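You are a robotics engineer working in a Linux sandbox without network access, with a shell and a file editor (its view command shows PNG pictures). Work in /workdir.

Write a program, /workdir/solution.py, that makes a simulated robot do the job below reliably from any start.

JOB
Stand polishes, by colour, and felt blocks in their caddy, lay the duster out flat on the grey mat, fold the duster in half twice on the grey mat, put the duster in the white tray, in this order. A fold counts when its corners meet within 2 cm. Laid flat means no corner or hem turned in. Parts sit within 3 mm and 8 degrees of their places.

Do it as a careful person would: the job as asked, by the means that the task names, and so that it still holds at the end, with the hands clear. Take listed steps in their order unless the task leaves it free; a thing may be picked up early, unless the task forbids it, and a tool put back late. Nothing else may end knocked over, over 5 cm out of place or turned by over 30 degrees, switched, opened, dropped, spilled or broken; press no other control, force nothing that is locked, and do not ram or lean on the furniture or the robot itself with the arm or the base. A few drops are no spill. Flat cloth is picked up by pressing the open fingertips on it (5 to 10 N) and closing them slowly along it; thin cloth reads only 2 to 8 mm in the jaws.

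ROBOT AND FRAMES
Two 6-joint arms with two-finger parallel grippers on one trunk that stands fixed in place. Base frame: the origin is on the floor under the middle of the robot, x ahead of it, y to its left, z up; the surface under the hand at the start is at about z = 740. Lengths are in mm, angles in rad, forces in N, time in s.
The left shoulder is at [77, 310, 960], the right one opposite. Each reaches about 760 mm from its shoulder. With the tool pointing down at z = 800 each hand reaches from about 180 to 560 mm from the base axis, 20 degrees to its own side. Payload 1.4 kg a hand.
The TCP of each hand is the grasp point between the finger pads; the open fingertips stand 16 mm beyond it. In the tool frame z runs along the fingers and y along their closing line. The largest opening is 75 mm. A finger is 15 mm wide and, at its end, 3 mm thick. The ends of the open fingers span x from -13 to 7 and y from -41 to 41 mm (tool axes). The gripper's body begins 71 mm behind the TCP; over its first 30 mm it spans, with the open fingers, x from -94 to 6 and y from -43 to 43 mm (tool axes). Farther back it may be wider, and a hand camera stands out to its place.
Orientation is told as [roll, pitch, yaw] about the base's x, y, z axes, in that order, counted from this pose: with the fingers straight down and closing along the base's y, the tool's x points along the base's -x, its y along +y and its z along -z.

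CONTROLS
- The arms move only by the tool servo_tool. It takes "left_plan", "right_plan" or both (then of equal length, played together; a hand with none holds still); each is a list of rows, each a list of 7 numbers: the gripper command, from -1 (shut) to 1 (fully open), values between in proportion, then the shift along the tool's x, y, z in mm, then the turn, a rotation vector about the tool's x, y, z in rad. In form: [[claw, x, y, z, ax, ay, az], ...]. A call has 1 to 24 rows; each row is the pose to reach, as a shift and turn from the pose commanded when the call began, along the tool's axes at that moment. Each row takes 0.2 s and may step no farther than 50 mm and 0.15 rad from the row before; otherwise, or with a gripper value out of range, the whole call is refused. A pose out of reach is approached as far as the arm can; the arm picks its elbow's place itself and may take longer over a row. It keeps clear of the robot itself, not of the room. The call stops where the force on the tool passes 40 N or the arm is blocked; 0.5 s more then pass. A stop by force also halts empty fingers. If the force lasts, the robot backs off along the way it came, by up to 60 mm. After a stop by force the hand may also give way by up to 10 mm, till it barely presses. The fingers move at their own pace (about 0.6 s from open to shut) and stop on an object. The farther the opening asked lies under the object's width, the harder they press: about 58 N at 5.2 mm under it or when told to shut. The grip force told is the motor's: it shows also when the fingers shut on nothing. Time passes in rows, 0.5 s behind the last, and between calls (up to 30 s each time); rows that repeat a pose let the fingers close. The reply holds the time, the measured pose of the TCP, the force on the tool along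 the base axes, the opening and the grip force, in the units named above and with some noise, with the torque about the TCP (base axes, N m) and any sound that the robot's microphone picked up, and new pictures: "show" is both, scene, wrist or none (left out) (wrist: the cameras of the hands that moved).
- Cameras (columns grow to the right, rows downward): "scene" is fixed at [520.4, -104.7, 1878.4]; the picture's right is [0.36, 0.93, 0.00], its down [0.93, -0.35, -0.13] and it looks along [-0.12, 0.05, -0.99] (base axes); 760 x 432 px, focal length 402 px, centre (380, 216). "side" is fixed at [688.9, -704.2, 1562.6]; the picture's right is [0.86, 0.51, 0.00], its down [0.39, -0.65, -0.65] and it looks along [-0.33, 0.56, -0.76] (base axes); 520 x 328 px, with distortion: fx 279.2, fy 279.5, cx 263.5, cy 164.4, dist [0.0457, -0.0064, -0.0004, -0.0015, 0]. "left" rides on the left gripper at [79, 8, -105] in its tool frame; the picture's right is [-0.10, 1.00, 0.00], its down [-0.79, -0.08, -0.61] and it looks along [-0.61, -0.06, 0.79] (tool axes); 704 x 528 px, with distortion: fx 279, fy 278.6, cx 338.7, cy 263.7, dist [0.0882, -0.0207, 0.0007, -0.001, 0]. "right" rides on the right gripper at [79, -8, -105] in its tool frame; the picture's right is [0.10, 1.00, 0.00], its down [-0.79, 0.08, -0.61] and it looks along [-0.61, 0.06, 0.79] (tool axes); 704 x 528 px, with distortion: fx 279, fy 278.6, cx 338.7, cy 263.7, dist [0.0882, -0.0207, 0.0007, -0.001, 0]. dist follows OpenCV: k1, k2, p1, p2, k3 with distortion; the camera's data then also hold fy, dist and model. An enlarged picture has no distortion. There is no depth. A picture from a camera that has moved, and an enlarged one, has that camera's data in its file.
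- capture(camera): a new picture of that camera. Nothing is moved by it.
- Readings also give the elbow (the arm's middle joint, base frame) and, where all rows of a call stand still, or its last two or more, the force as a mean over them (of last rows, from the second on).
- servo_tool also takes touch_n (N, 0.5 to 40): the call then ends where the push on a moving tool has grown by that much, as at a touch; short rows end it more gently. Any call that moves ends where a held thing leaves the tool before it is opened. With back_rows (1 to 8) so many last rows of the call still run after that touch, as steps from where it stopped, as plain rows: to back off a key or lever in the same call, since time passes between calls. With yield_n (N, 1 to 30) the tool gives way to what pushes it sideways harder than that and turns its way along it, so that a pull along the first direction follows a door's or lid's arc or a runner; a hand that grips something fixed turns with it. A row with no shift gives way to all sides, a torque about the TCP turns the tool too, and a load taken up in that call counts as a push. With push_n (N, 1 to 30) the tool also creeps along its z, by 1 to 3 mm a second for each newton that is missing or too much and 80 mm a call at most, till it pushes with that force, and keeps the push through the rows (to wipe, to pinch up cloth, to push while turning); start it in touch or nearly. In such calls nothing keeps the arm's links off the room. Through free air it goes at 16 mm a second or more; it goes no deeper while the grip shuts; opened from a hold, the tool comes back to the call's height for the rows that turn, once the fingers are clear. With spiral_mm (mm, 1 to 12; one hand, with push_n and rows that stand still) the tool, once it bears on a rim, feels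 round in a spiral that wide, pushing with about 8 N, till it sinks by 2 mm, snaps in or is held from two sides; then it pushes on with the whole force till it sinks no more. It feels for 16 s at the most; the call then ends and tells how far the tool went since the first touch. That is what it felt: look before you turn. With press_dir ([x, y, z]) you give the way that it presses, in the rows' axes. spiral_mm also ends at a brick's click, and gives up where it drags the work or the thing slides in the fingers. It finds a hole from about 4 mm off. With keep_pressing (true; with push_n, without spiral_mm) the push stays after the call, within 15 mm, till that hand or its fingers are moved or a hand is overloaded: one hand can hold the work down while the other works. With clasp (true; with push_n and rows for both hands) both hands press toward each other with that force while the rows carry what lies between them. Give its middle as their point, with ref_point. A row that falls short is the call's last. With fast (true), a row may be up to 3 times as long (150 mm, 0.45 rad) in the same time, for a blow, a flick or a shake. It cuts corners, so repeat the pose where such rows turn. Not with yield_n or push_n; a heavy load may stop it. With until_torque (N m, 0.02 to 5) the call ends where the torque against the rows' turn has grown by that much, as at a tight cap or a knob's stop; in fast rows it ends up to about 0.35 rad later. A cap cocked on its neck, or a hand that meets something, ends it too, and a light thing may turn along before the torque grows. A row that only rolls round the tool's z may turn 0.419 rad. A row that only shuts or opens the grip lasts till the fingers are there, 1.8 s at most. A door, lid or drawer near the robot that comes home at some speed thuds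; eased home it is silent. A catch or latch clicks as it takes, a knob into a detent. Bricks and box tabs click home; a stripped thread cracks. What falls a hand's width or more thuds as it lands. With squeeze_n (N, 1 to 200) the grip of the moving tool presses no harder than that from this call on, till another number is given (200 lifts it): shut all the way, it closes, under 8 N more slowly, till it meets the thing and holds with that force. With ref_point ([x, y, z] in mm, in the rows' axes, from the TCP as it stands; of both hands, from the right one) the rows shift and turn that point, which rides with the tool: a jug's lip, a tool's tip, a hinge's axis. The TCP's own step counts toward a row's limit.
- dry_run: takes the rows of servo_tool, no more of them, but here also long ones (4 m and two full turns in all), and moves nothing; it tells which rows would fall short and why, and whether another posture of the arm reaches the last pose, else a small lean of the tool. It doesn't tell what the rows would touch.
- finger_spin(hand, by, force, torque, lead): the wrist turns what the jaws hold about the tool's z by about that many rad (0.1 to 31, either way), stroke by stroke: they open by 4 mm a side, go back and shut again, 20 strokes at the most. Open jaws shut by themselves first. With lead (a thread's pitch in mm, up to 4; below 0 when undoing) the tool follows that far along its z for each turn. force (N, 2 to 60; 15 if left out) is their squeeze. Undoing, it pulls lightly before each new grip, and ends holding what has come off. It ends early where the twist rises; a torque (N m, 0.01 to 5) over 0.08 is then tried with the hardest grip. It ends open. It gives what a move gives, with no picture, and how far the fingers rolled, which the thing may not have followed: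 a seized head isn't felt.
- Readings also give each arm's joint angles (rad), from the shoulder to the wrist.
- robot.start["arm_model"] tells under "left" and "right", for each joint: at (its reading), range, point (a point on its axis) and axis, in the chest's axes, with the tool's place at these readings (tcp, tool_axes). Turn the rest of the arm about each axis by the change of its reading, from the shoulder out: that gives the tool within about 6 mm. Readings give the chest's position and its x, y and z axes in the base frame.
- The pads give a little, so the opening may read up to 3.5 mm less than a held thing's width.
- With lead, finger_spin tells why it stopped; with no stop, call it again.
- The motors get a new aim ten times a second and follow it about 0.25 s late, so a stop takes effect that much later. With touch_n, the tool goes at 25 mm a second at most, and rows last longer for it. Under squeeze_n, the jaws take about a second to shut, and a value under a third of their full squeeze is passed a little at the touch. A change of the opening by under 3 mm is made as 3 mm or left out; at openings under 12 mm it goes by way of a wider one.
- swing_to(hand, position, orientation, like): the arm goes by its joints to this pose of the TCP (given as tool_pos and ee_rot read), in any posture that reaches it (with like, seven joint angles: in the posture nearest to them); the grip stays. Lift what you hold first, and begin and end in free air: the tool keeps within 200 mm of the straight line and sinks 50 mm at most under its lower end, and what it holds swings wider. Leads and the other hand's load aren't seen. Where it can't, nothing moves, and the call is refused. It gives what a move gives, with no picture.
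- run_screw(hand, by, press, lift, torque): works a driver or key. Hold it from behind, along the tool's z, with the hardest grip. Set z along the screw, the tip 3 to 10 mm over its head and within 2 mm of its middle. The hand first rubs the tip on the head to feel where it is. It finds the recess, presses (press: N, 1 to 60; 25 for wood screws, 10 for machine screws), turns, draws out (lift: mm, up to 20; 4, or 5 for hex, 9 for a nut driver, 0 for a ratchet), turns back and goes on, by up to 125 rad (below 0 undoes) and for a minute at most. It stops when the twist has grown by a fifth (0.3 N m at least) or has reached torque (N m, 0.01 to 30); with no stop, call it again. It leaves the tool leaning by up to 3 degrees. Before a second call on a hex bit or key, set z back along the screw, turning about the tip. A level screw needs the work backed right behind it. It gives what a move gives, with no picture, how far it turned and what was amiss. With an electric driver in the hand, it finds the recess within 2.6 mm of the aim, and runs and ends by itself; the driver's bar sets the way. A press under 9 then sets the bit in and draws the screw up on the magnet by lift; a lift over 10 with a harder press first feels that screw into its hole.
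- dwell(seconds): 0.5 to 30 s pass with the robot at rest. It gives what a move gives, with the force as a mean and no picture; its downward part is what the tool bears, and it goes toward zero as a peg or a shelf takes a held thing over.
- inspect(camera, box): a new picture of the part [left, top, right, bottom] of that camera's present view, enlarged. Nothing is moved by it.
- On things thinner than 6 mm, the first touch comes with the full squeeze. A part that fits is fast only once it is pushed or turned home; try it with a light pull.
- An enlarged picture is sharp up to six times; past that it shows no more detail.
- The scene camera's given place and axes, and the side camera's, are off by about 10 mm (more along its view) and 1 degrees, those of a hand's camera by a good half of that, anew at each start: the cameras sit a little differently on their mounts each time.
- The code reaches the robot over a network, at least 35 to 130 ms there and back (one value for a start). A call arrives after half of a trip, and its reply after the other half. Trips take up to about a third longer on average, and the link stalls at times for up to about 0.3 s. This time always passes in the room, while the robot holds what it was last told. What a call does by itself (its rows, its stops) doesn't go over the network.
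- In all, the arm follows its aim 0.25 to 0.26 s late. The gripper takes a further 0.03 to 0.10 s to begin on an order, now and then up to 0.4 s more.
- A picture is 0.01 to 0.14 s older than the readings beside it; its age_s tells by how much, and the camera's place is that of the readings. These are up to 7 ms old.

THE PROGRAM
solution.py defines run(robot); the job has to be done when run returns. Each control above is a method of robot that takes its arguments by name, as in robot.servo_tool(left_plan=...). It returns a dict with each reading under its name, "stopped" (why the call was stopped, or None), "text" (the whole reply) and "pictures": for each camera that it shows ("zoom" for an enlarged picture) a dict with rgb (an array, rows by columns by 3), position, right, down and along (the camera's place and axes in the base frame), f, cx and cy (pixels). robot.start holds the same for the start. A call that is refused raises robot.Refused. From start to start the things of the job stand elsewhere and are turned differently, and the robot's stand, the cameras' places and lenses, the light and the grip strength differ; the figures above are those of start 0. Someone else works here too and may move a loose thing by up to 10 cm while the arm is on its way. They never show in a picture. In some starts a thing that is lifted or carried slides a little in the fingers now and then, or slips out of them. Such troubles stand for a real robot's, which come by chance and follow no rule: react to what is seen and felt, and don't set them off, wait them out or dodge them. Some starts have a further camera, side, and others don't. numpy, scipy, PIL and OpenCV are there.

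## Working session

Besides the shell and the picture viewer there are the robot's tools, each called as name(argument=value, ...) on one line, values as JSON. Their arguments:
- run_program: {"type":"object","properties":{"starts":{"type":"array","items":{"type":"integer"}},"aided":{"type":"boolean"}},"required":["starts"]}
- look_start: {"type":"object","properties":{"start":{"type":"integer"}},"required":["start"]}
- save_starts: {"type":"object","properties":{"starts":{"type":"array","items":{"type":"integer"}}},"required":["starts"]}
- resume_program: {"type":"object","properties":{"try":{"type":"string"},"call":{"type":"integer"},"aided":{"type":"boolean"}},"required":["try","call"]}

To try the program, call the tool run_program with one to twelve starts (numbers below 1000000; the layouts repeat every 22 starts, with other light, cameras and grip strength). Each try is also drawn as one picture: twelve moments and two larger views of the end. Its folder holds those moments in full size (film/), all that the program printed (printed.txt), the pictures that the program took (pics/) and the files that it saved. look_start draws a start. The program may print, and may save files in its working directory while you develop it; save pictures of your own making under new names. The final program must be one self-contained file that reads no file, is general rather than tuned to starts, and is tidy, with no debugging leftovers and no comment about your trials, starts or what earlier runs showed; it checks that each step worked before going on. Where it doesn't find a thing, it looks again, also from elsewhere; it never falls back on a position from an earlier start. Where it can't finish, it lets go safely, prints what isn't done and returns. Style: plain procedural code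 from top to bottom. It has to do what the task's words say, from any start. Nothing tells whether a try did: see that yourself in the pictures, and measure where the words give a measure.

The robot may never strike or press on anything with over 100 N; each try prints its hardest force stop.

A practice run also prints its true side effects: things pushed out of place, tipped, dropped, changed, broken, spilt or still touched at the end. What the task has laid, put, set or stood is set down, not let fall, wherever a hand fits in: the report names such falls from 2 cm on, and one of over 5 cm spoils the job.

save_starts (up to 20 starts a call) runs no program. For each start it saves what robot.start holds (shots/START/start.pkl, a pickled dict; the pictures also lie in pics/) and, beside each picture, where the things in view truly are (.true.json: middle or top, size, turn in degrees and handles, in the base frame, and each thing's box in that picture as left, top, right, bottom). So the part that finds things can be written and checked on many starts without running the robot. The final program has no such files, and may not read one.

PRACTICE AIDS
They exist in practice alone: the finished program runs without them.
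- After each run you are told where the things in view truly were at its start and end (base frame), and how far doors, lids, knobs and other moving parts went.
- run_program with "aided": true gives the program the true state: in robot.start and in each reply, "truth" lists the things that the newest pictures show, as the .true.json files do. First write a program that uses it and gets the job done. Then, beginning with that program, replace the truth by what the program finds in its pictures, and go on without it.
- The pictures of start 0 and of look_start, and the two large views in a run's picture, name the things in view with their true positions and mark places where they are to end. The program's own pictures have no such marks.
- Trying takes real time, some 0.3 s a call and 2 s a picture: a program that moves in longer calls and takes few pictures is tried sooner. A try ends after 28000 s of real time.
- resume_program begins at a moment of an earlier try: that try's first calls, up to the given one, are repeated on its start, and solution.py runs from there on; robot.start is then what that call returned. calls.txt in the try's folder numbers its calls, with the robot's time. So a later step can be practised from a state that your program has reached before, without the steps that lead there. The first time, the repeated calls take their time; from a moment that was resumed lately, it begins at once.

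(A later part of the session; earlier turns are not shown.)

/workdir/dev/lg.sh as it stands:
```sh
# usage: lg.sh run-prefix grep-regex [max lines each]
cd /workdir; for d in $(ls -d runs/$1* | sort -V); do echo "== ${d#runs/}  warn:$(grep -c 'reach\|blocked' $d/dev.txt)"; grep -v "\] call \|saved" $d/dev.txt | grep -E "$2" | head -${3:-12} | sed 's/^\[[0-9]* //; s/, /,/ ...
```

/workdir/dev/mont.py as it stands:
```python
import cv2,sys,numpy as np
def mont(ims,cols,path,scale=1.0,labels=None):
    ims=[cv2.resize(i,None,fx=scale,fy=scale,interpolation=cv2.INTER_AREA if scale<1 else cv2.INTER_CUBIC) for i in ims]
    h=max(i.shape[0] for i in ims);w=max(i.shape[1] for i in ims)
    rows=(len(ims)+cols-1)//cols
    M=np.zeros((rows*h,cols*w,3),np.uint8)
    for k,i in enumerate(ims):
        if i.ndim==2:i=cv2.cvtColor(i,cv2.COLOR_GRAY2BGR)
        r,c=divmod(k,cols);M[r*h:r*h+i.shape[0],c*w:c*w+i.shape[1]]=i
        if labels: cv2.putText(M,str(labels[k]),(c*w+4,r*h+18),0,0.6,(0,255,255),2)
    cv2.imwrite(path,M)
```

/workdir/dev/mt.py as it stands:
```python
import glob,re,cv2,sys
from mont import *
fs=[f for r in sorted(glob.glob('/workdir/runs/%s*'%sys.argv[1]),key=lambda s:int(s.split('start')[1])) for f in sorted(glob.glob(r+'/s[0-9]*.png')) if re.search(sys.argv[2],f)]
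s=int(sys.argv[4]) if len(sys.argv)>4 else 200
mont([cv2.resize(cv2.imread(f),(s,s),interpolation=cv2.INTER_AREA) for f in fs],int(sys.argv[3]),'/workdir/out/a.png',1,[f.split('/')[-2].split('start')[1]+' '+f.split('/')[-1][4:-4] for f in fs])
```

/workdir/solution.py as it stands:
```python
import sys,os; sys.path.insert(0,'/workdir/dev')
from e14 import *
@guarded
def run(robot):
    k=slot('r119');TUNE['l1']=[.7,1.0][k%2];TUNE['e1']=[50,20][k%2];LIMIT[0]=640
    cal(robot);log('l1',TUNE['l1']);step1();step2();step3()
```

```bash
cd /workdir/dev; for r in 117 119; do sh lg.sh $r 'LAY|TK|TB0' 40 | cut -c1-120 | sed 's/^[0-9]*\] //' | tr '\n' '|' | sed 's/==/\n==/g'; done; echo; cat e7.py | head -60; cat devutil.py | head -50
```

```text
== 117_start0  warn:0|LAY ldppp 0.946 0.99|TK 2.0 ('r',[11,36],2.5,[134,-108]) ('l',[13,11],2.0,[132,-132])|LAY pppp 0.949 0.99|TK 2.5 ('r',[11,12],2.2,[132,-133]) ('l',[16,14],2.5,[128,-130])|TB0 [[-5,-4],[-3,-1]]|TK 3.0 ('r',[10,12],3.0,[132,136,-137,-132])|
== 117_start3  warn:0|LAY ldppp 0.947 1.0|TK 2.5 ('r',[12,36],2.5,[133,-111]) ('l',[14,32],2.5,[131,-132])|LAY ppppppppppppp 0.949 1.0|TK 2.5 ('r',[11,14],2.5,[133,-134]) ('l',[18,22],2.5,[125,-133])|
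== 117_start6  warn:0|LAY ldpp 0.979 1.0|TK 2.3 ('r',[12,16],2.5,[134,-135]) ('l',[15,72],2.3,[129,-132])|LAY pp 0.977 1.0|TK 2.3 ('r',[12,38],2.5,[134,-110]) ('l',[16,13],2.3,[132,-134])|LAY ppp 0.967 1.0|TK 2.5 ('r',[11,14],2.3,[134,-135]) ('l',[15,13],2.5,[129,-135])|TB0 [[-5,-6],[-4,0]]|TK 2.9 ('r',[10,14],3.1,[132,138,-135,-132])|
== 117_start7  warn:2|LAY ldp 0.978 1.0|TK 2.2 ('r',[14,20],2.5,[133,-133]) ('l',[17,64],2.2,[127,-113])|LAY ppp 0.960 1.0|TK 2.5 ('r',[12,17],2.8,[131,-132]) ('l',[17,74],2.5,[126,-133])|LAY ppp 0.957 1.0|TK 2.5 ('r',[10,15],2.8,[132,-132]) ('l',[16,72],2.5,[128,-136])|LAY ppp 0.949 0.99|TK 2.2 ('r',[12,38],2.2,[131,-108]) ('l',[16,72],2.2,[131,-131])|
== 117_start8  warn:0|LAY ldppp 0.969 1.0|TK 2.9 ('r',[11,35],2.9,[134,-113]) ('l',[14,14],2.9,[132,-132])|LAY ppp 0.965 1.0|TK 2.2 ('r',[10,34],2.5,[133,-114]) ('l',[17,16],2.2,[131,-130])|LAY ppp 0.966 1.0|TK 2.5 ('r',[11,12],2.5,[133,-136]) ('l',[14,13],2.5,[130,-133])|TB0 [[-4,-2],[-3,2]]|TK 4.0 ('r',[9,18],4.0,[130,135,-135,-137])|
== 117_start10  warn:0|LAY lp 0.981 1.0|TK 2.2 ('r',[12,18],2.8,[133,-134]) ('l',[16,15],2.2,[129,-133])|TB0 [[-6,-5],[-6,0]]|TK 1.7 ('r',[12,18],5.9,[131,136,-133,-113])|
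== 117_start14  warn:1|LAY llldppp 0.965 1.0|TK 2.6 ('r',[13,18],2.7,[133,-132]) ('l',[18,16],2.6,[126,-131])|TB0 [[1,-12],[2,-6]]|TK 0.0 ('r',[9,7],2.6,[135,135,-127,-122])|TK 3.4 ('r',[14,12],4.2,[133,104,-132,-130])|
== 117_start15  warn:0|LAY ldppp 0.968 1.0|TK 2.2 ('r',[30,16],2.2,[133,-134]) ('l',[16,40],2.2,[130,-104])|LAY pp 0.966 1.0|TK 2.7 ('r',[13,17],2.2,[134,-134]) ('l',[14,19],2.7,[130,-126])|TB0 [[-2,-4],[-2,5]]|TK 4.6 ('r',[10,12],4.3,[133,136,-135,-134])|
== 117_start16  warn:0|LAY ldpp 0.981 1.0|TK 2.4 ('r',[12,17],2.0,[134,-135]) ('l',[12,13],2.4,[130,-131])|TB0 [[-5,-3],[-3,0]]|TK 2.7 ('r',[11,18],4.1,[135,138,-131,-129])|
== 117_start18  warn:4|LAY ldp 0.976 1.0|TK 2.4 ('r',[21,21],2.4,[132,-133]) ('l',[13,15],2.4,[130,-130])|TB0 [[-8,-3],[-6,0]]|TK 1.8 ('r',[27,7],2.4,[119,128,-145,-132])|TK 3.9 ('r',[23,12],3.6,[119,132,-147,-132])|
== 119_start0  warn:3|LAY ldppp 0.950 0.99|TK  r[13,16] 2.5 [134,-131] l[12,15] 2.5 [130,-131] Wl 2.5|TB0 [[-8,-7],[-7,-7]] mid 4 0|TK  r[7,18] 2.8 [131,133,-135,-126] Wl 2.0|
== 119_start2  warn:2|LAY ldpppp 0.959 1.0|LAY pp 0.971 1.0|LAY pp 0.970 1.0|LAY ppp 0.967 1.0|
== 119_start3  warn:0|LAY ldp 0.978 1.0|TK  r[13,44] 2.5 [134,-104] l[18,72] 2.5 [129,-132] Wl 2.5|TB0 [[-15,-3],[-14,-16]] mid 0 0|TK  r[10,29] 2.5 [134,137,-155,-129] Wl 3.8|
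== 119_start6  warn:0|LAY ldpp 0.980 1.0|TK  r[10,14] 2.5 [135,-134] l[16,74] 2.5 [129,-133] Wl 2.5|TB0 [[-5,-2],[-6,-1]] mid 8 -9|TK  r[11,29] 2.9 [131,138,-132,-132] Wl 3.1|
== 119_start8  warn:5|LAY ldppp 0.956 1.0|TK  r[11,35] 2.9 [132,-113] l[16,11] 2.9 [131,-133] Wl 2.9|TB0 [[-16,3],[-15,-11]] mid 8 -6|TK  r[6,26] 3.6 [129,133,-136,-120] Wl 3.6|
== 119_start9  warn:0|LAY ldp 0.981 1.0|TK  r[14,18] 2.1 [133,-134] l[15,17] 2.3 [129,-132] Wl 2.3|TB0 [[-3,-6],[-4,1]] mid 6 -6|TK  r[12,78] 2.7 [131,136,-127,-133] Wl 2.1|
== 119_start11  warn:1|LAY ldp 0.988 1.0|TK  r[12,37] 2.1 [134,-111] l[19,16] 2.7 [129,-134] Wl 2.7|TB0 [[-17,-8],[-15,-17]] mid -5 0|TK  r[28,8] 3.4 [114,102,-151,-125] Wl 0.8|TK  r[9,14] 2.7 [129,122,-139,-114] Wl 1.7|
== 119_start16  warn:0|LAY ldp 0.982 1.0|TK  r[12,36] 2.0 [133,-112] l[12,15] 2.7 [132,-132] Wl 2.7|TB0 [[-8,-4],[-9,-9]] mid 5 -1|TK  r[8,18] 3.4 [131,135,-136,-130] Wl 2.0|
== 119_start17  warn:3|LAY ldp 0.977 1.0|TK  r[11,22] 2.7 [132,-129] l[19,18] 2.1 [129,-132] Wl 2.1|TB0 [[-2,-10],[-1,-4]] mid -3 0|TK  r[8,11] 4.3 [132,134,-134,-134] Wl 2.4|
== 119_start18  warn:10|LAY lldp 0.975 1.0|TK  r[18,20] 2.4 [135,-133] l[15,15] 2.4 [126,-129] Wl 2.4|TB0 [[-1,-16],[0,-3]] mid 2 1|TK  r[16,18] 3.3 [130,128,-128,-129] Wl 1.8|
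import core
from core import *
from devutil import *
import pickle,traceback
I=lambda x:np.round(x).astype(int).tolist()
REC={}
def tb(): STATE['robot'].capture(camera='scene');return corners()
def spread(): e=corners()[:,:2];return max(np.linalg.norm(a-b) for a in e for b in e)
def cal(robot):
    begin(robot)
    for h in HANDS: set_up_arm(h)
    park(*HANDS);calibrate_scene_camera()
    for h in HANDS: calibrate_arm(h)
    save('cal')
def pic(name,d,r=None,c=None):
    v=d['view'];c=(d['outline'].min(0)+d['outline'].max(0))/2 if c is None else c;r=r or np.ptp(d['outline'],axis=0).max()/2+20;s=r/130
    im,ok=from_above(v,v['rgb'],plan_grid(c-r,c+r-.01,744,s));im=(im*ok[...,None])[...,::-1].copy()
    for p in corners(): cv2.circle(im,tuple(np.round((p[:2]-c+r)[::-1]/s).astype(int).tolist()),2,(255,0,0),-1)
    SN[0]+=1;cv2.imwrite('s%02d_%s.png'%(SN[0],name),im)
def log_cloth(d,steps):
    c=d['corners'];log('L',steps[-1:],'A %.3f'%(d['area']/9e4),I(np.linalg.norm(c-np.roll(c,-1,0),axis=1)),I(bluntness(d)),I(d['middle']-STATE['mat'][:2,3]),STATE['robot'].truth['duster']['lies_open'])
    if steps: pic('L'+steps[-1],d,240,STATE['mat'][:2,3] if steps[-1]!='lift' else d['middle']);save('lay%d'%len(steps))
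def log_press(tools): REC['tip']={h:(apply(where(h),[7,0,16])-apply(T,[7,0,16]))[:2] for h,T in tools.items()}
def log_pinch(tools): log('W',[(h[0],width(h),I(REC['tip'][h]),round(float(np.arccos(-T[2,2])),2)) for h,T in tools.items()])
def log_hang(): z=tb();log('hang',I(z-z.mean(0)),I(z[:,2].min()-742),width('right'))
for f in (log,log_cloth,log_press,log_pinch,log_hang): setattr(core,f.__name__,f)
def keep(name,d):
    REC[name]=dict(view=d['view'],outline=d['outline'],c=d['corners'],true=corners(),m=STATE['mat'][:2,3]);pickle.dump(REC,open('rec.pkl','wb'));pic(name,d);save(name)
def guarded(f):
    def run(robot):
        try: f(robot)
        except Exception: log('EXC',traceback.format_exc()[-250:].replace('\n','|'))
    return run
def true_tray():
    t=STATE['robot'].truth['white tray'];return to_w(t['top'])[:2],wrapped(np.radians(t['yaw'])+yaw_of(STATE['mat']),np.pi/2)
def step1():
    for n in range(3):
        d=lay_out();keep('laid',d);way=fold_once(d,8+3*n)
        if way: break
    d=see_duster();e=corners()[:,:2];log('F1',way,I([e[0]-e[3],e[1]-e[2]]));keep('fold1',d)
    turn_strip(d,way);d=see_duster();keep('turned',d)
def step2():
    for n in range(3):
        d=see_duster();c0=corners()[:,:2];ax=unit(d['sides'][0][-1]-d['sides'][0][0]);A=np.array([ax,left_of(ax)]).T;ix=[3,0,2,1]
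        if fold_again(d,2*n): break
    d=see_duster();e=corners()[:,:2];log('F2 B-T',I(np.array([c0[3]-c0[0],c0[2]-c0[1]])@A),'rel',I((e-e.mean(0))[ix]@A),'max %.1f'%spread());keep('fold2',d)
def step3():
    for n in range(2):
        d=see_duster();tray=see_tray();t=true_tray();log('tray err',I(tray['middle']-t[0]),I(np.degrees(tray['yaw']-t[1])))
        carry_to_tray(d,tray);d=see_duster();e=corners();t2=true_tray();R=rot(UP*t2[1])[:2,:2];o=(d['outline']-t2[0])@R
        log('TR max %.1f'%spread(),I((e-e.mean(0))[[3,0,2,1],:2]@R[:,::-1]*[-1,1]),'z',I(e[:,2]-744),'box',I([o.min(0),o.max(0)]),'moved',I(t2[0]-t[0]));keep('tray',d)
        if in_tray(d['middle'],tray): break
import pickle,numpy as np,core,cv2,time
np.set_printoptions(linewidth=200,suppress=True,precision=1)
LIMIT=[1e9]
class Spy:
    """Counts calls, keeps the newest truth, and logs."""
    def __init__(s,robot,n=0): s.r=robot;s.n=n;s.start=robot.start;s.Refused=robot.Refused;s.truth={};s.keep(robot.start);s.f=open('dev.txt','a');s.t=robot.start.get('time_s',0)
    def keep(s,r):
        seen=set()
        for t in r.get('truth') or []:
            k=t['name']+('2' if t['name'] in seen else '');seen.add(t['name']);s.truth[k]=t
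    def __getattr__(s,name):
        def f(**kw):
            if s.t>LIMIT[0]: LIMIT[0]=1e9;raise core.Unfinished('dev time limit')
            r=getattr(s.r,name)(**kw);s.n+=1;s.keep(r);s.t=r.get('time_s',s.t)
            if r.get('stopped') or 'out of reach' in r['text'] or 'sound' in r['text']:
                log('call',s.n,name,'stopped:',str(r.get('stopped'))[8:62],[l for l in r['text'].split('\n') if 'reach' in l or 'sound' in l],[(h,r[h+'_tool_pos'],r[h+'_force']) for h in core.HANDS if 'limit' in str(r.get('stopped')) and h in r['stopped']],[f.name for f in __import__('traceback').extract_stack()[-6:-2]] if r.get('stopped') else '')
            return r
        return f
def log(*a):
    s=core.STATE.get('robot')
    with open('dev.txt','a') as f: print('[%s %.0f]'%(getattr(s,'n','-'),getattr(s,'t',0)),*a,file=f)
def begin(robot):
    core.STATE.clear();core.ARMS.clear()
    core.STATE.update(robot=Spy(robot),reply=robot.start)
def save(name):
    S={k:v for k,v in core.STATE.items() if k!='robot'}
    pickle.dump((S,core.ARMS,core.STATE['robot'].n,core.STATE['robot'].truth),open(name+'.pkl','wb'));log('saved',name)
def load(robot,path):
    S,A,n,truth=pickle.load(open(path,'rb'))
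    core.STATE.clear();core.ARMS.clear();core.STATE.update(S);core.ARMS.update(A)
    if robot is not None:
        core.STATE['robot']=Spy(robot,n);truth.update(core.STATE['robot'].truth);core.STATE['robot'].truth=truth
def to_w(p):
    """true base frame -> the program's mat frame"""
    m=core.STATE['robot'].truth['grey mat']
    return core.apply(core.STATE['mat'],np.array(p,float)-m['top'])
def tool_text(h):
    r=core.STATE['reply'];T=core.where(h)
    return '%s tip %s w %.1f F %s lag %s'%(h,core.apply(T,[0,0,16]),core.width(h),np.array(r[h+'_force']),core.gap(core.ARMS[h]['command'],core.read_pose(h))[:3])
SN=[0]
def snap(name,low=None,high=None,hand=None):
    m=core.STATE['mat'][:2,3]
    low=m+[-270,-560] if low is None else np.array(low);high=m+[260,240] if high is None else np.array(high)
    v=core.scene_view(low,high)
    im=core.from_above(v,v['rgb'],core.plan_grid(low,high,742,1.3))[0]
    SN[0]+=1;cv2.imwrite('s%02d_%s.png'%(SN[0],name),im[...,::-1])
    d=core.STATE['robot'].truth.get('duster')
    if d: log(name,'corners',(to_w(d['own_corners'])-[m[0],m[1],742]).round().astype(int).tolist(),d['top_z'],d['lies_open'])
def wsnap(name,hand):
    v=core.hand_view(hand);SN[0]+=1;cv2.imwrite('s%02d_%s.png'%(SN[0],name),v['rgb'][:408,44:660,::-1])
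```

```bash
cd /workdir/dev; cat an_study.py; sed -n '/^def rowlab/,$p' e9.py; grep -l "^.*ST \|study" /workdir/runs/*/dev.txt 2>/dev/null | head; ls /workdir/runs/084*/ | head -12 | tr '\n' ' '; python3 an_study.py 2>&1 | head -70
```

```text
import pickle,glob,numpy as np,sys
D=[dict(p,s=f.split('/')[-2]) for a in sys.argv[1:] for f in glob.glob('/workdir/runs/'+a+'*/study.pkl') for p in pickle.load(open(f,'rb'))]
for p in D:
    p['ex']=-sum(p['dl'])-p['op'];p['r']='fail' if p['W']<1 else 'weird' if p['ex']>4 or p['W0']>3.2 else 'ok';p['t']=0 if p['tilt']<.12 else .2 if p['tilt']<.3 else .35
    p['ap']=min(3,int(abs(p['ph'])//2));p['L']=int(p['L0']>292)
def tab(*ks):
    for v in sorted({tuple(p[k] for k in ks) for p in D}):
        S=[p for p in D if tuple(p[k] for k in ks)==v];print(ks,v,len(S),'ok/weird/fail',[sum(p['r']==r for p in S) for r in ('ok','weird','fail')])
if __name__=='__main__':
    print(np.histogram([p['ex'] for p in D if p['W']>1],np.arange(-20,30,4)))
    for ks in (['F'],['op'],['t'],['ease'],['ap'],['L'],['F','op']): tab(*ks)
def rowlab(offs,op=36,tilt=.35,F=7,wide=56):
    d=see_duster();sides=d['sides'];across=unit(d['corners'][2:].mean(0)-d['corners'][:2].mean(0));tr=left_of(across)
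    pair={'right':[1,2],'left':[0,3]}
    for n,o in enumerate(offs):
        e=tb()[:,:2];G={}
        for h,s in (('right',sides[0]),('left',sides[2])):
            inw=-SIDE[h]*across;G[h]=nearest_workable(h,at(point_of(s,e[pair[h]].mean(0)+o*tr)+9*inw,CLOTH_Z),heading(inw),tilt,op)
        if n==0: hover(G,op);log('vis-true',[round(float(((s[0]+s[-1])/2-e[pair[h]].mean(0))@tr),1) for h,s in (('right',sides[0]),('left',sides[2]))])
        else: set_jaws({h:op for h in G})
        press_down(G,[F]);e=tb()[:,:2];t0={h:apply(where(h),[7,0,16])[:2] for h in G};ro={h:np.degrees(where(h)[2,1]) for h in G}
        for h in G: wrec('p%d'%n,h)
        set_jaws({h:0 for h in G},8);w0={h:width(h) for h in G};move({h:[shifted(T,UP*15)] for h,T in G.items()},10)
        for h in G: wrec('u%d'%n,h)
        e1=corners()[:,:2];t={h:apply(where(h),[7,0,16])[:2] for h in G}
        log(o,*[(h[0],'aim',I((t0[h]-e[pair[h]].mean(0))@tr),'roll',round(ro[h],1),'len',I(np.linalg.norm(e1[pair[h]]-t[h],axis=1)),w0[h],width(h)) for h in G])
        follow({h:[pressing(h,T,4)] for h,T in G.items()},8);set_jaws({h:wide for h in G},8);move({h:[shifted(T,UP*22)] for h,T in G.items()},12)
    pickle.dump(REC,open('rec.pkl','wb'));withdraw(*HANDS);pic('end',see_duster())
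def study(rng,rows):
    pair={'right':[1,2],'left':[0,3]};out=[]
    for n,k in enumerate(rows):
        e=tb()[:,:2];across=unit(e[[0,3]].mean(0)-e[[1,2]].mean(0));G={};P={}
        for h in HANDS:
            a,b=e[pair[h]];inw=-SIDE[h]*across;p=P[h]=dict(h=h,n=n,k=k,F=float(rng.choice([2.5,4.5,7])),op=float(rng.choice([26,36,48])),ease=int(rng.integers(2)),L0=np.linalg.norm(a-b))
            spot=a+(b-a)*k/24+inw*(11+(6 if h=='left' else -8)*np.sin(np.pi*k/24)**2)
            G[h]=nearest_workable(h,at(spot,CLOTH_Z),heading(inw),rng.choice([0,0,.35]),p['op'])
        G={h:T for h,T in G.items() if T is not None}
        if not G: continue
        if n==0: hover(G,36)
        set_jaws({h:P[h]['op'] for h in G});press_down(G,[P[h]['F'] for h in G])
        for h,T in G.items():
            a,b=e[pair[h]];P[h].update(tilt=float(np.arccos(-T[2,2])),ph=(apply(where(h),[7,0,16])[:2]-a)@unit(b-a)/P[h]['L0']*300-k*12.5,Fz=STATE['reply'][h+'_force'][2],roll=float(where(h)[2,1]))
        s=np.linspace(0,1,10)[1:]
        play({h:[pressing(h,T,P[h]['F']*(1-P[h]['ease']*.7*x)) for x in [*s,1,1,1]] for h,T in G.items()},{h:[*(P[h]['op']*(1-s)),0,0,0] for h in G})
        for h in G: P[h]['W0']=width(h)
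        move({h:[shifted(T,UP*15)] for h,T in G.items()},10);e=tb()[:,:2]
        for h in G:
            t=apply(where(h),[7,0,16])[:2];l=np.linalg.norm(e[pair[h]]-t,axis=1);P[h].update(W=width(h),dl=(l-np.array([k,24-k])/24*P[h]['L0']).tolist());out.append(P[h])
        pickle.dump(out,open('study.pkl','wb'))
        follow({h:[pressing(h,T,2.5)] for h,T in G.items()},8);set_jaws({h:P[h]['op']+10 for h in G},7);move({h:[shifted(T,UP*25)] for h,T in G.items()},12)
    withdraw(*HANDS);pic('end',see_duster())
/workdir/runs/084_start0/: cal.pkl calls.txt dev.txt film film.png fold1.pkl laid.pkl lay1.pkl lay2.pkl lay3.pkl lay4.pkl (array([0, 0, 0, 0, 0, 0, 0, 0, 0, 0, 0, 0]), array([-20, -16, -12,  -8,  -4,   0,   4,   8,  12,  16,  20,  24,  28]))
```

```bash
cd /workdir/dev; ls /workdir/runs/*/study.pkl | sed 's/.*runs.//' | tr '\n' ' '; python3 an_study.py 092 | head -40; cat e10.py | sed -n '/^def step3/,$p'; sed -n '/^def slot/,/^def record/p' e8.py | head -12
```

```text
091_start2/study.pkl 092_start1/study.pkl 092_start10/study.pkl 092_start12/study.pkl 092_start21/study.pkl 092_start3/study.pkl 092_start4/study.pkl 092_start5/study.pkl 092_start9/study.pkl (array([20, 17, 10, 11,  8,  6,  6,  1,  1,  1,  2,  0]), array([-20, -16, -12,  -8,  -4,   0,   4,   8,  12,  16,  20,  24,  28]))
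('F',) (2.5,) 56 ok/weird/fail [34, 4, 18]
('F',) (4.5,) 63 ok/weird/fail [40, 7, 16]
('F',) (7.0,) 70 ok/weird/fail [44, 9, 17]
('op',) (26.0,) 53 ok/weird/fail [15, 5, 33]
('op',) (36.0,) 71 ok/weird/fail [51, 9, 11]
('op',) (48.0,) 65 ok/weird/fail [52, 6, 7]
('t',) (0,) 116 ok/weird/fail [67, 11, 38]
('t',) (0.2,) 7 ok/weird/fail [6, 0, 1]
('t',) (0.35,) 66 ok/weird/fail [45, 9, 12]
('ease',) (0,) 92 ok/weird/fail [54, 10, 28]
('ease',) (1,) 97 ok/weird/fail [64, 10, 23]
('ap',) (0,) 173 ok/weird/fail [105, 19, 49]
('ap',) (1,) 15 ok/weird/fail [12, 1, 2]
('ap',) (2,) 1 ok/weird/fail [1, 0, 0]
('L',) (0,) 143 ok/weird/fail [97, 13, 33]
('L',) (1,) 46 ok/weird/fail [21, 7, 18]
('F', 'op') (2.5, 26.0) 16 ok/weird/fail [4, 1, 11]
('F', 'op') (2.5, 36.0) 20 ok/weird/fail [13, 2, 5]
('F', 'op') (2.5, 48.0) 20 ok/weird/fail [17, 1, 2]
('F', 'op') (4.5, 26.0) 12 ok/weird/fail [3, 0, 9]
('F', 'op') (4.5, 36.0) 28 ok/weird/fail [20, 5, 3]
('F', 'op') (4.5, 48.0) 23 ok/weird/fail [17, 2, 4]
('F', 'op') (7.0, 26.0) 25 ok/weird/fail [8, 4, 13]
('F', 'op') (7.0, 36.0) 23 ok/weird/fail [18, 2, 3]
('F', 'op') (7.0, 48.0) 22 ok/weird/fail [18, 3, 1]
def step3():
    tray=see_tray();REC['t0']=true_tray()[0]
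    for n in range(3):
        d=bring_to_rim(tray);keep('staged',d);lift_into_tray(d,tray);d=see_duster()
        if in_tray(d['middle'],tray): break
    tray_end()
def slot(tag):
    import os
    for k in range(99):
        try: os.close(os.open('/workdir/dev/q/%s_%d'%(tag,k),os.O_CREAT|os.O_EXCL));return k
        except FileExistsError: pass
        except OSError: return int(np.random.default_rng().integers(99))
def record(name,c,r=190,**k):
```

```bash
cd /workdir/dev; cat e13.py; grep -l "sq" /workdir/runs/1*/dev.txt | sed 's/.*runs.//' | tr '\n' ' '; grep -h "sq" /workdir/runs/1*/dev.txt | cut -c1-140 | head -12; sed -n '/^def nudge(/,/^def fold1d/p' e5.py
```

```text
from e12 import *
def hangup(op=46,**k):
    for n in range(3):
        d=see_duster();G,S,ax=plan2(d,op=op,opl=op,**k);A=np.array([ax,left_of(ax)]).T
        if pinch_middles(d,G,op,{'left':k.get('fl',9),'right':k.get('fr',7)},4+4*n): break
    else: raise Unfinished('no pinch')
    move(spots2(S,ax,np.zeros(2),[(0,53,0),(20,108,.1)]),12);return d,S,ax,A
def lab6(variants,**k):
    d,S,ax,A=hangup(**k)
    for n,(name,endx,marks,speed) in enumerate(variants):
        shift=np.array([STATE['mat'][0,3]+endx-d['middle'][0],max(0,STATE['mat'][1,3]-65-d['middle'][1])]);P=spots2(S,ax,shift,[(marks[0][0],168,.2),*marks])
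        if not whole(P): log('unreach',name,[[T is not None for T in p] for p in P.values()]);continue
        move({h:p[:2] for h,p in P.items()},16)
        e=tb()[IX];t=tips();v=e-t['right']
        if n==0: log('H len',I(np.linalg.norm(v,axis=1)),I(v[:,:2]@A),'W',width('left'),width('right'))
        move({h:p[2:] for h,p in P.items()},speed);e=tb()[IX];t=tips()
        log('D',name,I((e-t['right'])[:,:2]@A),'max %.0f'%spread())
        if n<len(variants)-1:
            s=np.sign(marks[0][0]);move(spots2(S,ax,shift,[(40*s,70,.2),(110*s,140,.2)]),16)
    let_go(*HANDS);d=see_duster();keep('fold2',d);log('F2 max %.0f'%spread())
L3=lambda pts,l=.3:[(x,z,l) for x,z in pts]
OLD=L3([(180,155),(175,135),(139,112),(84,85),(40,55),(17,28),(3,11)])
SH=[(260,152),(130,122),(70,95),(30,60),(10,30),(0,11)]
SH2=[(300,150),(150,120),(80,95),(35,60),(10,30),(0,11)]
def rel2(name,A):
    e=tb()[IX];log(name,I((e-e.mean(0))[:,:2]@A),'z',I(e[:,2]-742),'at',I(e.mean(0)[:2]@A),'max %.0f'%spread())
def square(op=50,F=4,Fp=10,steps=(0,8,16),pin_in=22,tilt=.1):
    d=see_duster();c=d['corners'];diag=unit(c[1]-c[3]);ahead=rot(UP*np.pi/4)[:2,:2]@diag;A=np.array([ahead,left_of(ahead)]).T;rel2('0',A)
    side=c[3]+diag*(((d['outline']-c[3])@ahead).max()+((d['outline']-c[3])@-left_of(ahead)).max())/2**.5
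    pin=nearest_workable('left',at(c[3]+pin_in*diag*1.41,MAT_Z+4),heading(ahead)-np.pi/2,.7,0)
    V=lambda x:nearest_workable('right',at(side-diag*(op/2+x),MAT_Z),heading(diag),tilt,op)
    log(I(gap_between_arms({'left':pin,'right':V(16)},op)),np.arccos(-V(0)[2,2]).round(2))
    T={'left':pin,'right':V(-10)};hover(T,0);set_jaws({'right':op});press_down(T,{'left':Fp,'right':F})
    for x in steps:
        follow({'right':[pressing('right',V(x),F,-diag*.7)]},5);rel2('push%d %s'%(x,I((where('right')[:2,3]-V(x)[:2,3])@A)),A)
    follow({'right':[pressing('right',V(-10),1)]},8);withdraw(*HANDS);d=see_duster();rel2('END',A);keep('sq',d)
115_start5/dev.txt [250 454] saved sq
def nudge(h,start,vec,force,pin=None,ix=(1,2,3,0)):
    c0=tb();ix=list(ix)
    path=stroke_path(h,start,start+np.array(vec,float));path=[shifted(T,UP*4) for T in path]
    if pin:
        g,T=pin;hover({g:T},ARMS[g]['opening']);press_down({g:T},6)
    hover({h:path[0]},0);press_down({h:path[0]},force);t0=tipxy(h)
    follow({h:[pressing(h,T,force) for T in path[1:]]},5);settle({},1);t1=tipxy(h)
    move({h:[shifted(where(h),UP*30)]},8)
    if pin: move({g:[shifted(where(g),UP*30)]},8);park(g)
    c1=tb();log('N',h,vec,force,'tip',I(t1-t0),'moved',I((c1-c0)[ix]),'max %.1f'%spread())
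def nudgelab():
    tb();z=corners();ix=np.argsort(z[:,2]);log('order',I(ix),I(z[ix]-z.mean(0)))
    for off,vec,f in (((-35,-35),(0,-15),3),((-35,-35),(0,15),3),((-35,-35),(-15,0),3),((-35,-35),(15,0),3),((-35,-35),(0,-15),1.5),((-35,-35),(0,15),8),((-35,-110),(15,0),3),((-35,-110),(-15,0),3)):
        nudge('left',corners()[ix[-1],:2]+off,vec,f,ix=ix)
    park('left');csnap('after')
def fold1d(wish=.35,op=36,inset=8,force=7):
```

```bash
cd /workdir/dev; cut -c1-170 /workdir/runs/115_start5/dev.txt; grep -h "\] N " /workdir/runs/*/dev.txt | cut -c1-170 | head -20; ls /workdir/runs/116_start1/ | tr '\n' ' '; python3 mt.py 116 'fold2' 5 300
```

```text
[223 421] 0 [[7, 6], [-19, -19], [12, 7], [1, 6]] z [1, 1, 2, 4] at [418, 22] max 41
[223 421] -13 0.1
[233 438] push0 [2, -1] [[7, 6], [-16, -19], [9, 8], [0, 6]] z [2, 1, 2, 5] at [413, 23] max 37
[235 439] push6 [6, -5] [[7, 6], [-16, -19], [9, 8], [0, 6]] z [2, 1, 2, 5] at [413, 23] max 37
[237 440] push12 [10, -9] [[7, 6], [-16, -19], [9, 8], [0, 6]] z [2, 1, 2, 5] at [413, 23] max 37
[239 442] push18 [13, -13] [[7, 6], [-16, -19], [9, 8], [0, 6]] z [2, 1, 2, 5] at [413, 23] max 37
[241 443] push24 [17, -17] [[7, 6], [-16, -19], [9, 8], [0, 6]] z [2, 1, 2, 5] at [413, 23] max 37
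[250 454] END [[7, 5], [-16, -21], [8, 8], [0, 7]] z [1, 1, 2, 5] at [412, 28] max 37
[250 454] saved sq
[208 371] N left (0, -15) 3 tip [1, -11] moved [[0, -12], [0, -12], [1, -12], [1, -12]] max 18.4
[218 383] N left (0, 15) 3 tip [4, 8] moved [[-5, 12], [-5, 12], [-6, 12], [-6, 13]] max 18.4
[229 396] N left (-15, 0) 3 tip [-6, -1] moved [[-14, 4], [-15, 5], [-14, 6], [-16, 5]] max 17.8
[239 408] N left (15, 0) 3 tip [11, 0] moved [[10, -3], [11, -3], [10, -3], [12, -3]] max 19.1
[249 419] N left (0, -15) 1.5 tip [1, -14] moved [[3, -13], [3, -14], [3, -15], [3, -14]] max 18.4
[259 432] N left (0, 15) 8 tip [1, 3] moved [[-10, 8], [-10, 9], [-9, 9], [-11, 9]] max 18.4
[270 445] N left (15, 0) 3 tip [11, 0] moved [[6, -1], [6, 0], [5, 0], [5, 0]] max 18.6
[280 456] N left (-15, 0) 3 tip [-8, -2] moved [[-4, -1], [-4, -2], [-4, -2], [-3, -2]] max 18.4
cal.pkl calls.txt dev.txt film film.png fold1.pkl fold2.pkl laid.pkl pics printed.txt rec.pkl s01_laid.png s02_fold1.png s03_turned.png s04_fold2.png s05_staged.png s06_tray.png solution.py staged.pkl tray.pkl turned.pkl 
```

View /workdir/out/a.png

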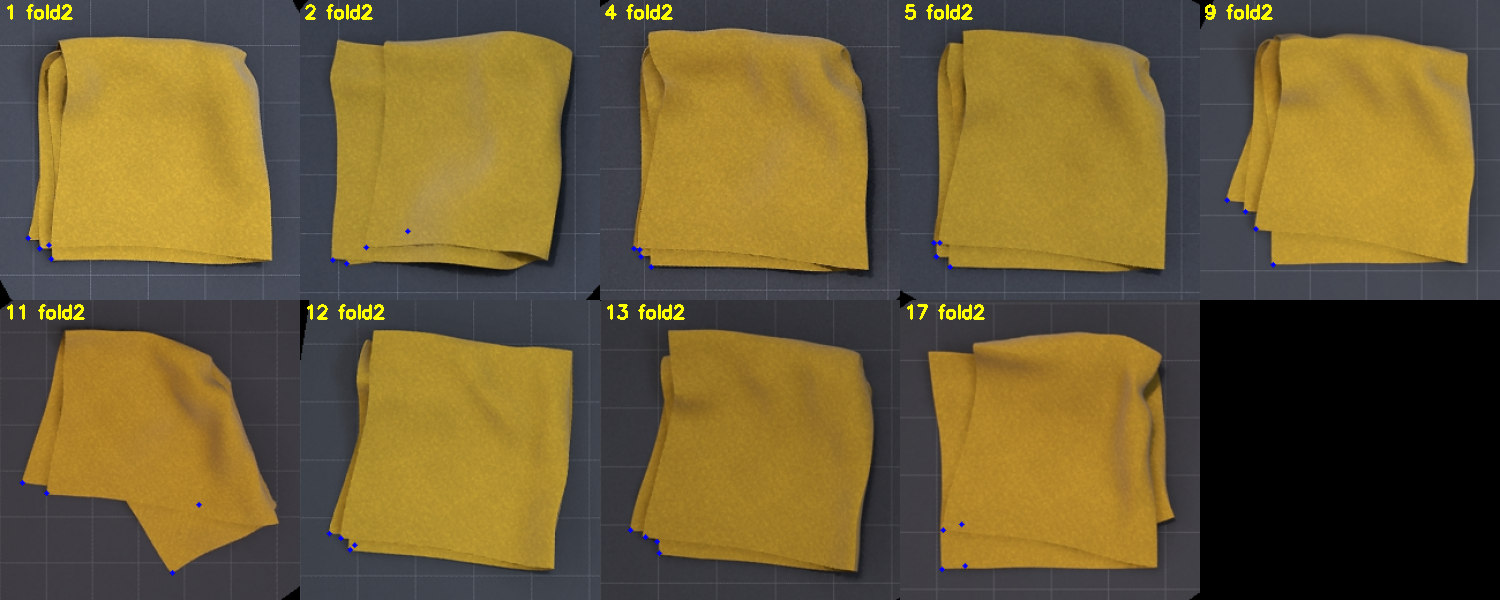

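```bash
cd /workdir/dev; for r in 111 112 113 118; do cat /workdir/runs/${r}_*/dev.txt | grep -E "\] (D|H|TB0|F2|unreach|TK) " | cut -c1-150; grep -A8 "def run" /workdir/runs/${r}_*/solution.py | tail -n +2 | cut -c1-420; done; sed -n '/^def stock_caddy/,$p' src/64_parts_handling.py; grep -n "^def " src/40_camera.py src/50_calibration.py src/10_geometry.py | cut -d: -f3 | sed 's/def //' | tr '\n' ' '
```

```text
[192 314] F2 max 49
[219 353] F2 max 39
    k=slot('r111');load(robot,'/workdir/runs/096_start%d/turned.pkl'%[8,10][k]);LIMIT[0]=750
    cr,cl,ahead,A,org=flip1(ins=[30,40][k],pics=False)
    lowview('low',cr,ahead);iron3(cr,ahead,A,org,lane=[12,30][k],F=[3,6][k]);lowview('low',cr,ahead)
[161 276] F2 max 36
[188 315] F2 max 24
    k=slot('r111');load(robot,'/workdir/runs/096_start%d/turned.pkl'%[8,10][k]);LIMIT[0]=750
    cr,cl,ahead,A,org=flip1(ins=[30,40][k],pics=False)
    lowview('low',cr,ahead);iron3(cr,ahead,A,org,lane=[12,30][k],F=[3,6][k]);lowview('low',cr,ahead)
[153 256] TK 2.2 ('r', [10, 13], [17, 12], 3.4, [129, 135, -137, -127])
[156 263] H len [141, 142, 141, 133] [[-2, -7], [-4, -14], [37, -17], [36, -12]] W 2.2 3.4
[158 269] D sh [[135, 10], [121, -12], [142, -15], [135, -11]] max 26
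[163 281] D old [[137, 2], [123, -15], [141, -15], [133, -13]] max 21
[169 294] D sh2 [[134, 2], [127, -11], [140, -13], [134, -11]] max 16
[174 305] D shfast [[136, 4], [127, -11], [140, -12], [134, -9]] max 17
[180 320] D shlean [[135, -2], [127, -14], [131, -11], [124, -12]] max 14
[185 333] D sh [[135, 2], [127, -10], [141, -12], [134, -10]] max 15
[192 345] F2 max 14
    k=slot('r113');load(robot,'/workdir/runs/096_start%d/turned.pkl'%[10,8,4,12][k]);LIMIT[0]=750
    lab6([('sh',-100,L3(SH),14),('old',-25,OLD,12),('sh2',-130,L3(SH2),14),('shfast',-100,L3(SH),30),('shlean',-100,L3(SH,.8),14),('sh',-100,L3(SH),14)])
[149 255] TK 1.7 ('r', [11, 12], 2.5, [132, 136, -137, -133])
    k=slot('r118');load(robot,'/workdir/runs/096_start%d/turned.pkl'%[10,8][k]);LIMIT[0]=620
    kite(oi=10,ci=5,r2=2)
def stock_caddy():
    """Stand the three polishes and the two felt blocks in their seats."""
    filled = []
    for _ in range(16):
        caddy, loose = survey(filled)
        log("survey", filled, ["%s%s %.2f" % (p["kind"], "" if stands(p["frame"]) else " LYING", p["met"]) for p in loose])
        if len(filled) == len(SEATS):
            return
        plan = caddy is not None and next_move(loose, caddy, filled)
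        if plan:
            move_part(plan, caddy, filled)
    raise Unfinished("not all of the polishes and felt blocks stand in the caddy")


camera_pose(picture) project(view, points, camera=None) inside(view, pixels, margin=3) sample(image, pixels) log_colours(view, blur=0.7) greenness(logs) plan_grid(low, high, z, step) from_above(view, image, points) scene_view(low=None, high=None, top=MAT_Z) hand_view(hand) clear_of_gripper(view, pixels) find_edges(view, image, points, along, toward, reach, ridge=False) robust_fit(residuals, start, prior, scale) fit_camera(view, seek, stages, prior) strong(findings) mat_lines() search_mat(view, low, high, yaws) fit_to_mat(view, reach, prior) calibrate_scene_camera() finger_tips(views) fit_mount(hand, views) fit_arm(hand) add_sighting(view, hessian) calibrate_arm(hand) unit(v) rot(vector) rot_vector(matrix) pose(matrix=np.eye(3), place=(0, 0, 0)) inverse(frame) apply(frame, points) shifted(frame, shift) nudged(frame, step) gap(start, end) blend(start, end, share) wrapped(angle, period=2 * np.pi) heading(v) direction(angle) at(xy, z) flat_pose(xy, z, yaw) tool_pose(place, yaw=0.0, tilt=0.0, roll=0.0) yaw_of(tool) squared_up(matrix) 
```

```bash
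cd /workdir/dev; sed -n '/^def obstacles_of/,/^def /p' src/6*.py | head -24; sed -n '/^def survey/,/^def /p' src/60_parts_survey.py; sed -n '/^def move_part/,/^def stock/p' src/64_parts_handling.py; grep -n "log\b\|log_[a-z]*(" src/*.py | grep -v log_colours | cut -c1-110; sed -n '/^def calibrate_arm/,$p' src/50_calibration.py; sed -n '/^def scene_view/,/^def clear_of/p' src/40_camera.py
```

```text
def obstacles_of(caddy, parts):
    """All that the left hand has to keep clear of."""
    body = block(caddy[:2, 3], heading(caddy[:3, 0]), CADDY_SIZE[:2] / 2, BENCH_Z + CADDY_SIZE[2])
    return fixtures() + [body] + [thing for part in parts for thing in part_blocks(part)]


def part_balls(part):
def move_part(plan, caddy, filled):
    """Carry out a planned move; a part that goes into its seat is added to the filled ones."""
    part, span, obstacles = plan["part"], plan["span"], obstacles_of(caddy, plan["others"])
    hold = take_part(plan, obstacles)
    if hold is None:
        move({"left": [raised("left", where("left"), plan["take"][2, 3] + HOVER)]}, 15)
        return
    shape = part_balls(part)
    balls = np.vstack([hand_spheres("left", span), np.c_[apply(hold, shape[:, :3]), shape[:, 3]]])
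    move({"left": [shifted(where("left"), UP * 12)]}, 8)
    fly(shifted(plan["put"], UP * 42), balls, obstacles, 25)
    goal = plan["put"] @ inverse(plan["take"]) @ part["frame"]
    if plan["seat"] and holding():
        hold, seated = seat_part(plan, hold, caddy, filled)
        filled += [plan["seat"]] * seated
        if not seated and holding():
            spins = [pose(rot(UP * yaw)) @ inverse(hold) for yaw in np.arange(0, 6.2, 0.3)]
            rests = [best_grip(pose(place=spot), spins, span + PUT_PLAY, obstacles) for spot in spare_spots(obstacles)]
            goal = next((rest[1] @ hold for rest in rests if rest), part["frame"])
            fly(shifted(goal @ inverse(hold), UP * 30), balls, obstacles, 25)
    if plan["seat"] not in filled and holding():
        set_aside(part["kind"], hold, goal)
    release(span)


def stock_caddy():
src/40_camera.py:34:    return np.log(gaussian_filter(view["rgb"].astype(np.float32), (blur, blur, 0)) + 4)
src/50_calibration.py:75:    light = np.log(np.mean([view["rgb"].mean(-1) for view in views], axis=0) + 4)
src/64_parts_handling.py:57:        log_fit("take", part, frame, met)
src/64_parts_handling.py:81:    log([log_fit("held", {"kind": kind, "frame": frame}, *fit) for fit in fits] an
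src/64_parts_handling.py:128:        log_fit("caddy", {"kind": "caddy", "frame": caddy}, frame, met)
src/64_parts_handling.py:135:        log_aim(plan, hold, caddy)
src/64_parts_handling.py:137:        log("probe %.1f" % (where("left")[2, 3] - tools[3][2, 3]), STATE["reply"]
src/64_parts_handling.py:140:            log_aim(plan, hold, caddy)
src/64_parts_handling.py:184:        log("survey", filled, ["%s%s %.2f" % (p["kind"], "" if stands(p["frame"])
src/75_duster_handling.py:85:        log_pinch(empty)
src/75_duster_handling.py:123:    log_stroke(paths)
src/77_laying_out.py:121:        log_cloth(cloth, steps)
src/80_folding.py:23:    log_taken(cloth, {hand: taken})
src/80_folding.py:38:    log_down()
src/85_tray.py:61:        log_slide(turn, shift)
src/85_tray.py:93:    log_clamp()
src/85_tray.py:111:    log_clamp()
def calibrate_arm(hand):
    """Look at the mat from a spread of postures and fit the arm's errors."""
    arm, side, middle = ARMS[hand], SIDE[hand], STATE["mat"][:2, 3]
    views = []
    for ahead, aside, height, turn, tilt in [
            (-80, 60, 945, 0.5, 0.0), (-120, 100, 900, 1.0, 0.0), (-110, -60, 860, 0.9, -0.1),
            (-10, -70, 860, -0.5, 0.3), (90, 0, 880, 0.0, 0.5), (70, 70, 870, 1.0, 0.3),
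            (0, 40, 830, -0.9, 0.1), (-90, 40, 840, -0.2, 0.2), (-40, 80, 930, 0.4, 0.3)]:
        place = at(middle + [ahead, side * aside], height)
        yaw = heading(place - arm["points"][0]) + side * turn
        travel({hand: raised(hand, tool_pose(place, yaw, tilt), height)})
        STATE["reply"] = STATE["robot"].dwell(seconds=0.5)
        view = hand_view(hand)
        views.append(view)
        if len(arm["sightings"]) < 2:
            yaws = yaw_of(STATE["mat"]) + np.radians(np.arange(-8, 9, 2))
            view["pose"] = STATE["mat"] @ inverse(search_mat(view, middle - 90, middle + 90, yaws)[1]) @ view["pose"]
            hessian = fit_to_mat(view, 24, [30, 30, 20, 0.08, 0.08, 0.08])
        else:
            hessian = fit_to_mat(view, 14, [8, 8, 8, 0.03, 0.03, 0.03])
        if hessian is not None:
            add_sighting(view, hessian)
            fit_arm(hand)
    if len(arm["sightings"]) < 4:
        raise Unfinished(f"the {hand} hand's camera could not make out the mat")
    fit_mount(hand, views)
    fit_arm(hand)
    park(hand)


def scene_view(low=None, high=None, top=MAT_Z):
    """A picture from the scene camera, enlarged to a rectangle of the bench if one is given."""
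    if low is None:
        picture = STATE["robot"].capture(camera="scene")["pictures"]["scene"]
    else:
        whole = STATE["scene"]
        pixels = project(whole, list(itertools.product((low[0], high[0]), (low[1], high[1]), (BENCH_Z, top))))
        size = np.array(whole["rgb"].shape[1::-1])
        first = np.clip(np.floor(pixels.min(0)), 0, size - 24)
        last = np.clip(np.ceil(pixels.max(0)), first + 24, size)
        picture = STATE["robot"].inspect(camera="scene", box=[int(v) for v in (*first, *last)])["pictures"]["zoom"]
    return dict(picture, pose=STATE["scene"]["pose"])


def hand_view(hand):
    """A picture from a hand's camera, with the camera's calibrated pose."""
    picture = STATE["robot"].capture(camera=hand)["pictures"][hand]
    q = read_joints(hand)
    return dict(picture, pose=true_pose(hand, q) @ ARMS[hand]["mount"], joints=q, hand=hand)


def clear_of_gripper(view, pixels):
```

```bash
cd /workdir/dev; grep -n -A24 "^def survey" src/6*.py | cut -d- -f3- | cut -c1-150; grep -n -A7 "^def seated_parts\|^def seated\|^def holding\|^def release\|^def set_aside" src/6*.py | cut -c24-170; sed -n 78,84p src/64_parts_handling.py; sed -n 133,142p src/64_parts_handling.py; cat p1.py | grep -n "^def \|setattr\|core\." | cut -c1-140
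```

```text
src/64_parts_handling.py:31:def survey(filled):
    """The caddy and the loose parts; seats found filled are added to the list."""
    caddy, loose = None, []
    for view in overviews():
        frame, parts = find_parts(view, filled)
        if frame is not None:
            caddy = frame
            filled += {seat_of(part, caddy) for part in parts} - {None, *filled}
            wanted = [kind_for(seat) for seat in SEATS if seat not in filled]
            for part in parts:
                alike = [other for other in loose if other["kind"] == part["kind"]]
                if (not seat_of(part, caddy) and len(alike) < wanted.count(part["kind"])
                        and all(np.linalg.norm(middle_of(part) - middle_of(other)) > 25 for other in loose)):
                    loose.append(part)
            if len(loose) >= len(wanted):
                break
    return caddy, loose


def take_part(plan, obstacles):
    """Close the left hand on a part, aiming by its camera. Gives the part's frame in the tool's, or None."""
    part, span, tool = dict(plan["part"]), plan["span"], plan["take"]
    set_jaws({"left": span + TAKE_PLAY})
    fly(shifted(tool, UP * HOVER), hand_spheres("left", span + TAKE_PLAY), obstacles + part_blocks(part))
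    for spread in [[5, 5, 2, 0.01, 0.01, 0.1], [2.5, 2.5, 1.5, 0.01, 0.01, 0.04]][:1 + stands(part["frame"])]:
y:85:def holding():
y-86-    return width("left") > 12
y-87-
y-88-
y:89:def release(span):
y-90-    """Open the left hand on a part that has been set down, and rise from it."""
y-91-    for play in (PUT_PLAY, PUT_PLAY + 3, PUT_PLAY + 8):
y-92-        if width("left") < span + 3.5:
y-93-            set_jaws({"left": span + play}, 3)
y-94-    move({"left": [shifted(where("left"), UP * HOVER)]}, 12)
y-95-
y-96-

y:147:def set_aside(kind, hold, goal):
y-148-    """Set the held part down at a frame, over which it hangs."""
y-149-    tool = goal @ inverse(held_frame(hand_view("left"), kind, hold))
y-150-    bring(shifted(tool, UP * 10), within=2)
y-151-    move({"left": [shifted(tool, -UP * 5)]}, 4)
y-152-
y-153-
y-154-def move_part(plan, caddy, filled):
        frame = frame @ pose(place=UP * min(0, apply(inverse(hold), [0, 0, 0])[2] - BOTTLE_HEIGHT + 2))
    fits = [fit_thing(view, {"kind": kind, "frame": frame}, [along, 0.7, down, 0.01, turn, 0.01])
            for along, down, turn in [(1.5, 1.5, 0.02), (1.5, 8, 0.02), (3, 4, 0.12)][:2 + knocked]]
    log([log_fit("held", {"kind": kind, "frame": frame}, *fit) for fit in fits] and "")
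    return inverse(level) @ fits[np.argmax([met - 0.04 * rank for rank, (_, met) in enumerate(fits)])][0]


        tools = paths[attempt % min(len(paths), 3)]
        bring(tools[0], 8)
        log_aim(plan, hold, caddy)
        move({"left": tools[1:4]}, 3)
        log("probe %.1f" % (where("left")[2, 3] - tools[3][2, 3]), STATE["reply"]["left_force"])
        if where("left")[2, 3] - tools[3][2, 3] < 11:
            move({"left": tools[4:]}, 5)
            log_aim(plan, hold, caddy)
            if where("left")[2, 3] - tools[4][2, 3] < 13:
                return hold, True
3:def true_parts():
8:def keep(tag,v,**k):
10:def aided_parts():
42:def log_fit(tag,thing,frame,met):
44:def log_aim(plan,hold,caddy):
48:core.log=log;core.log_fit=log_fit;core.log_aim=log_aim
49:def parts_report():
```

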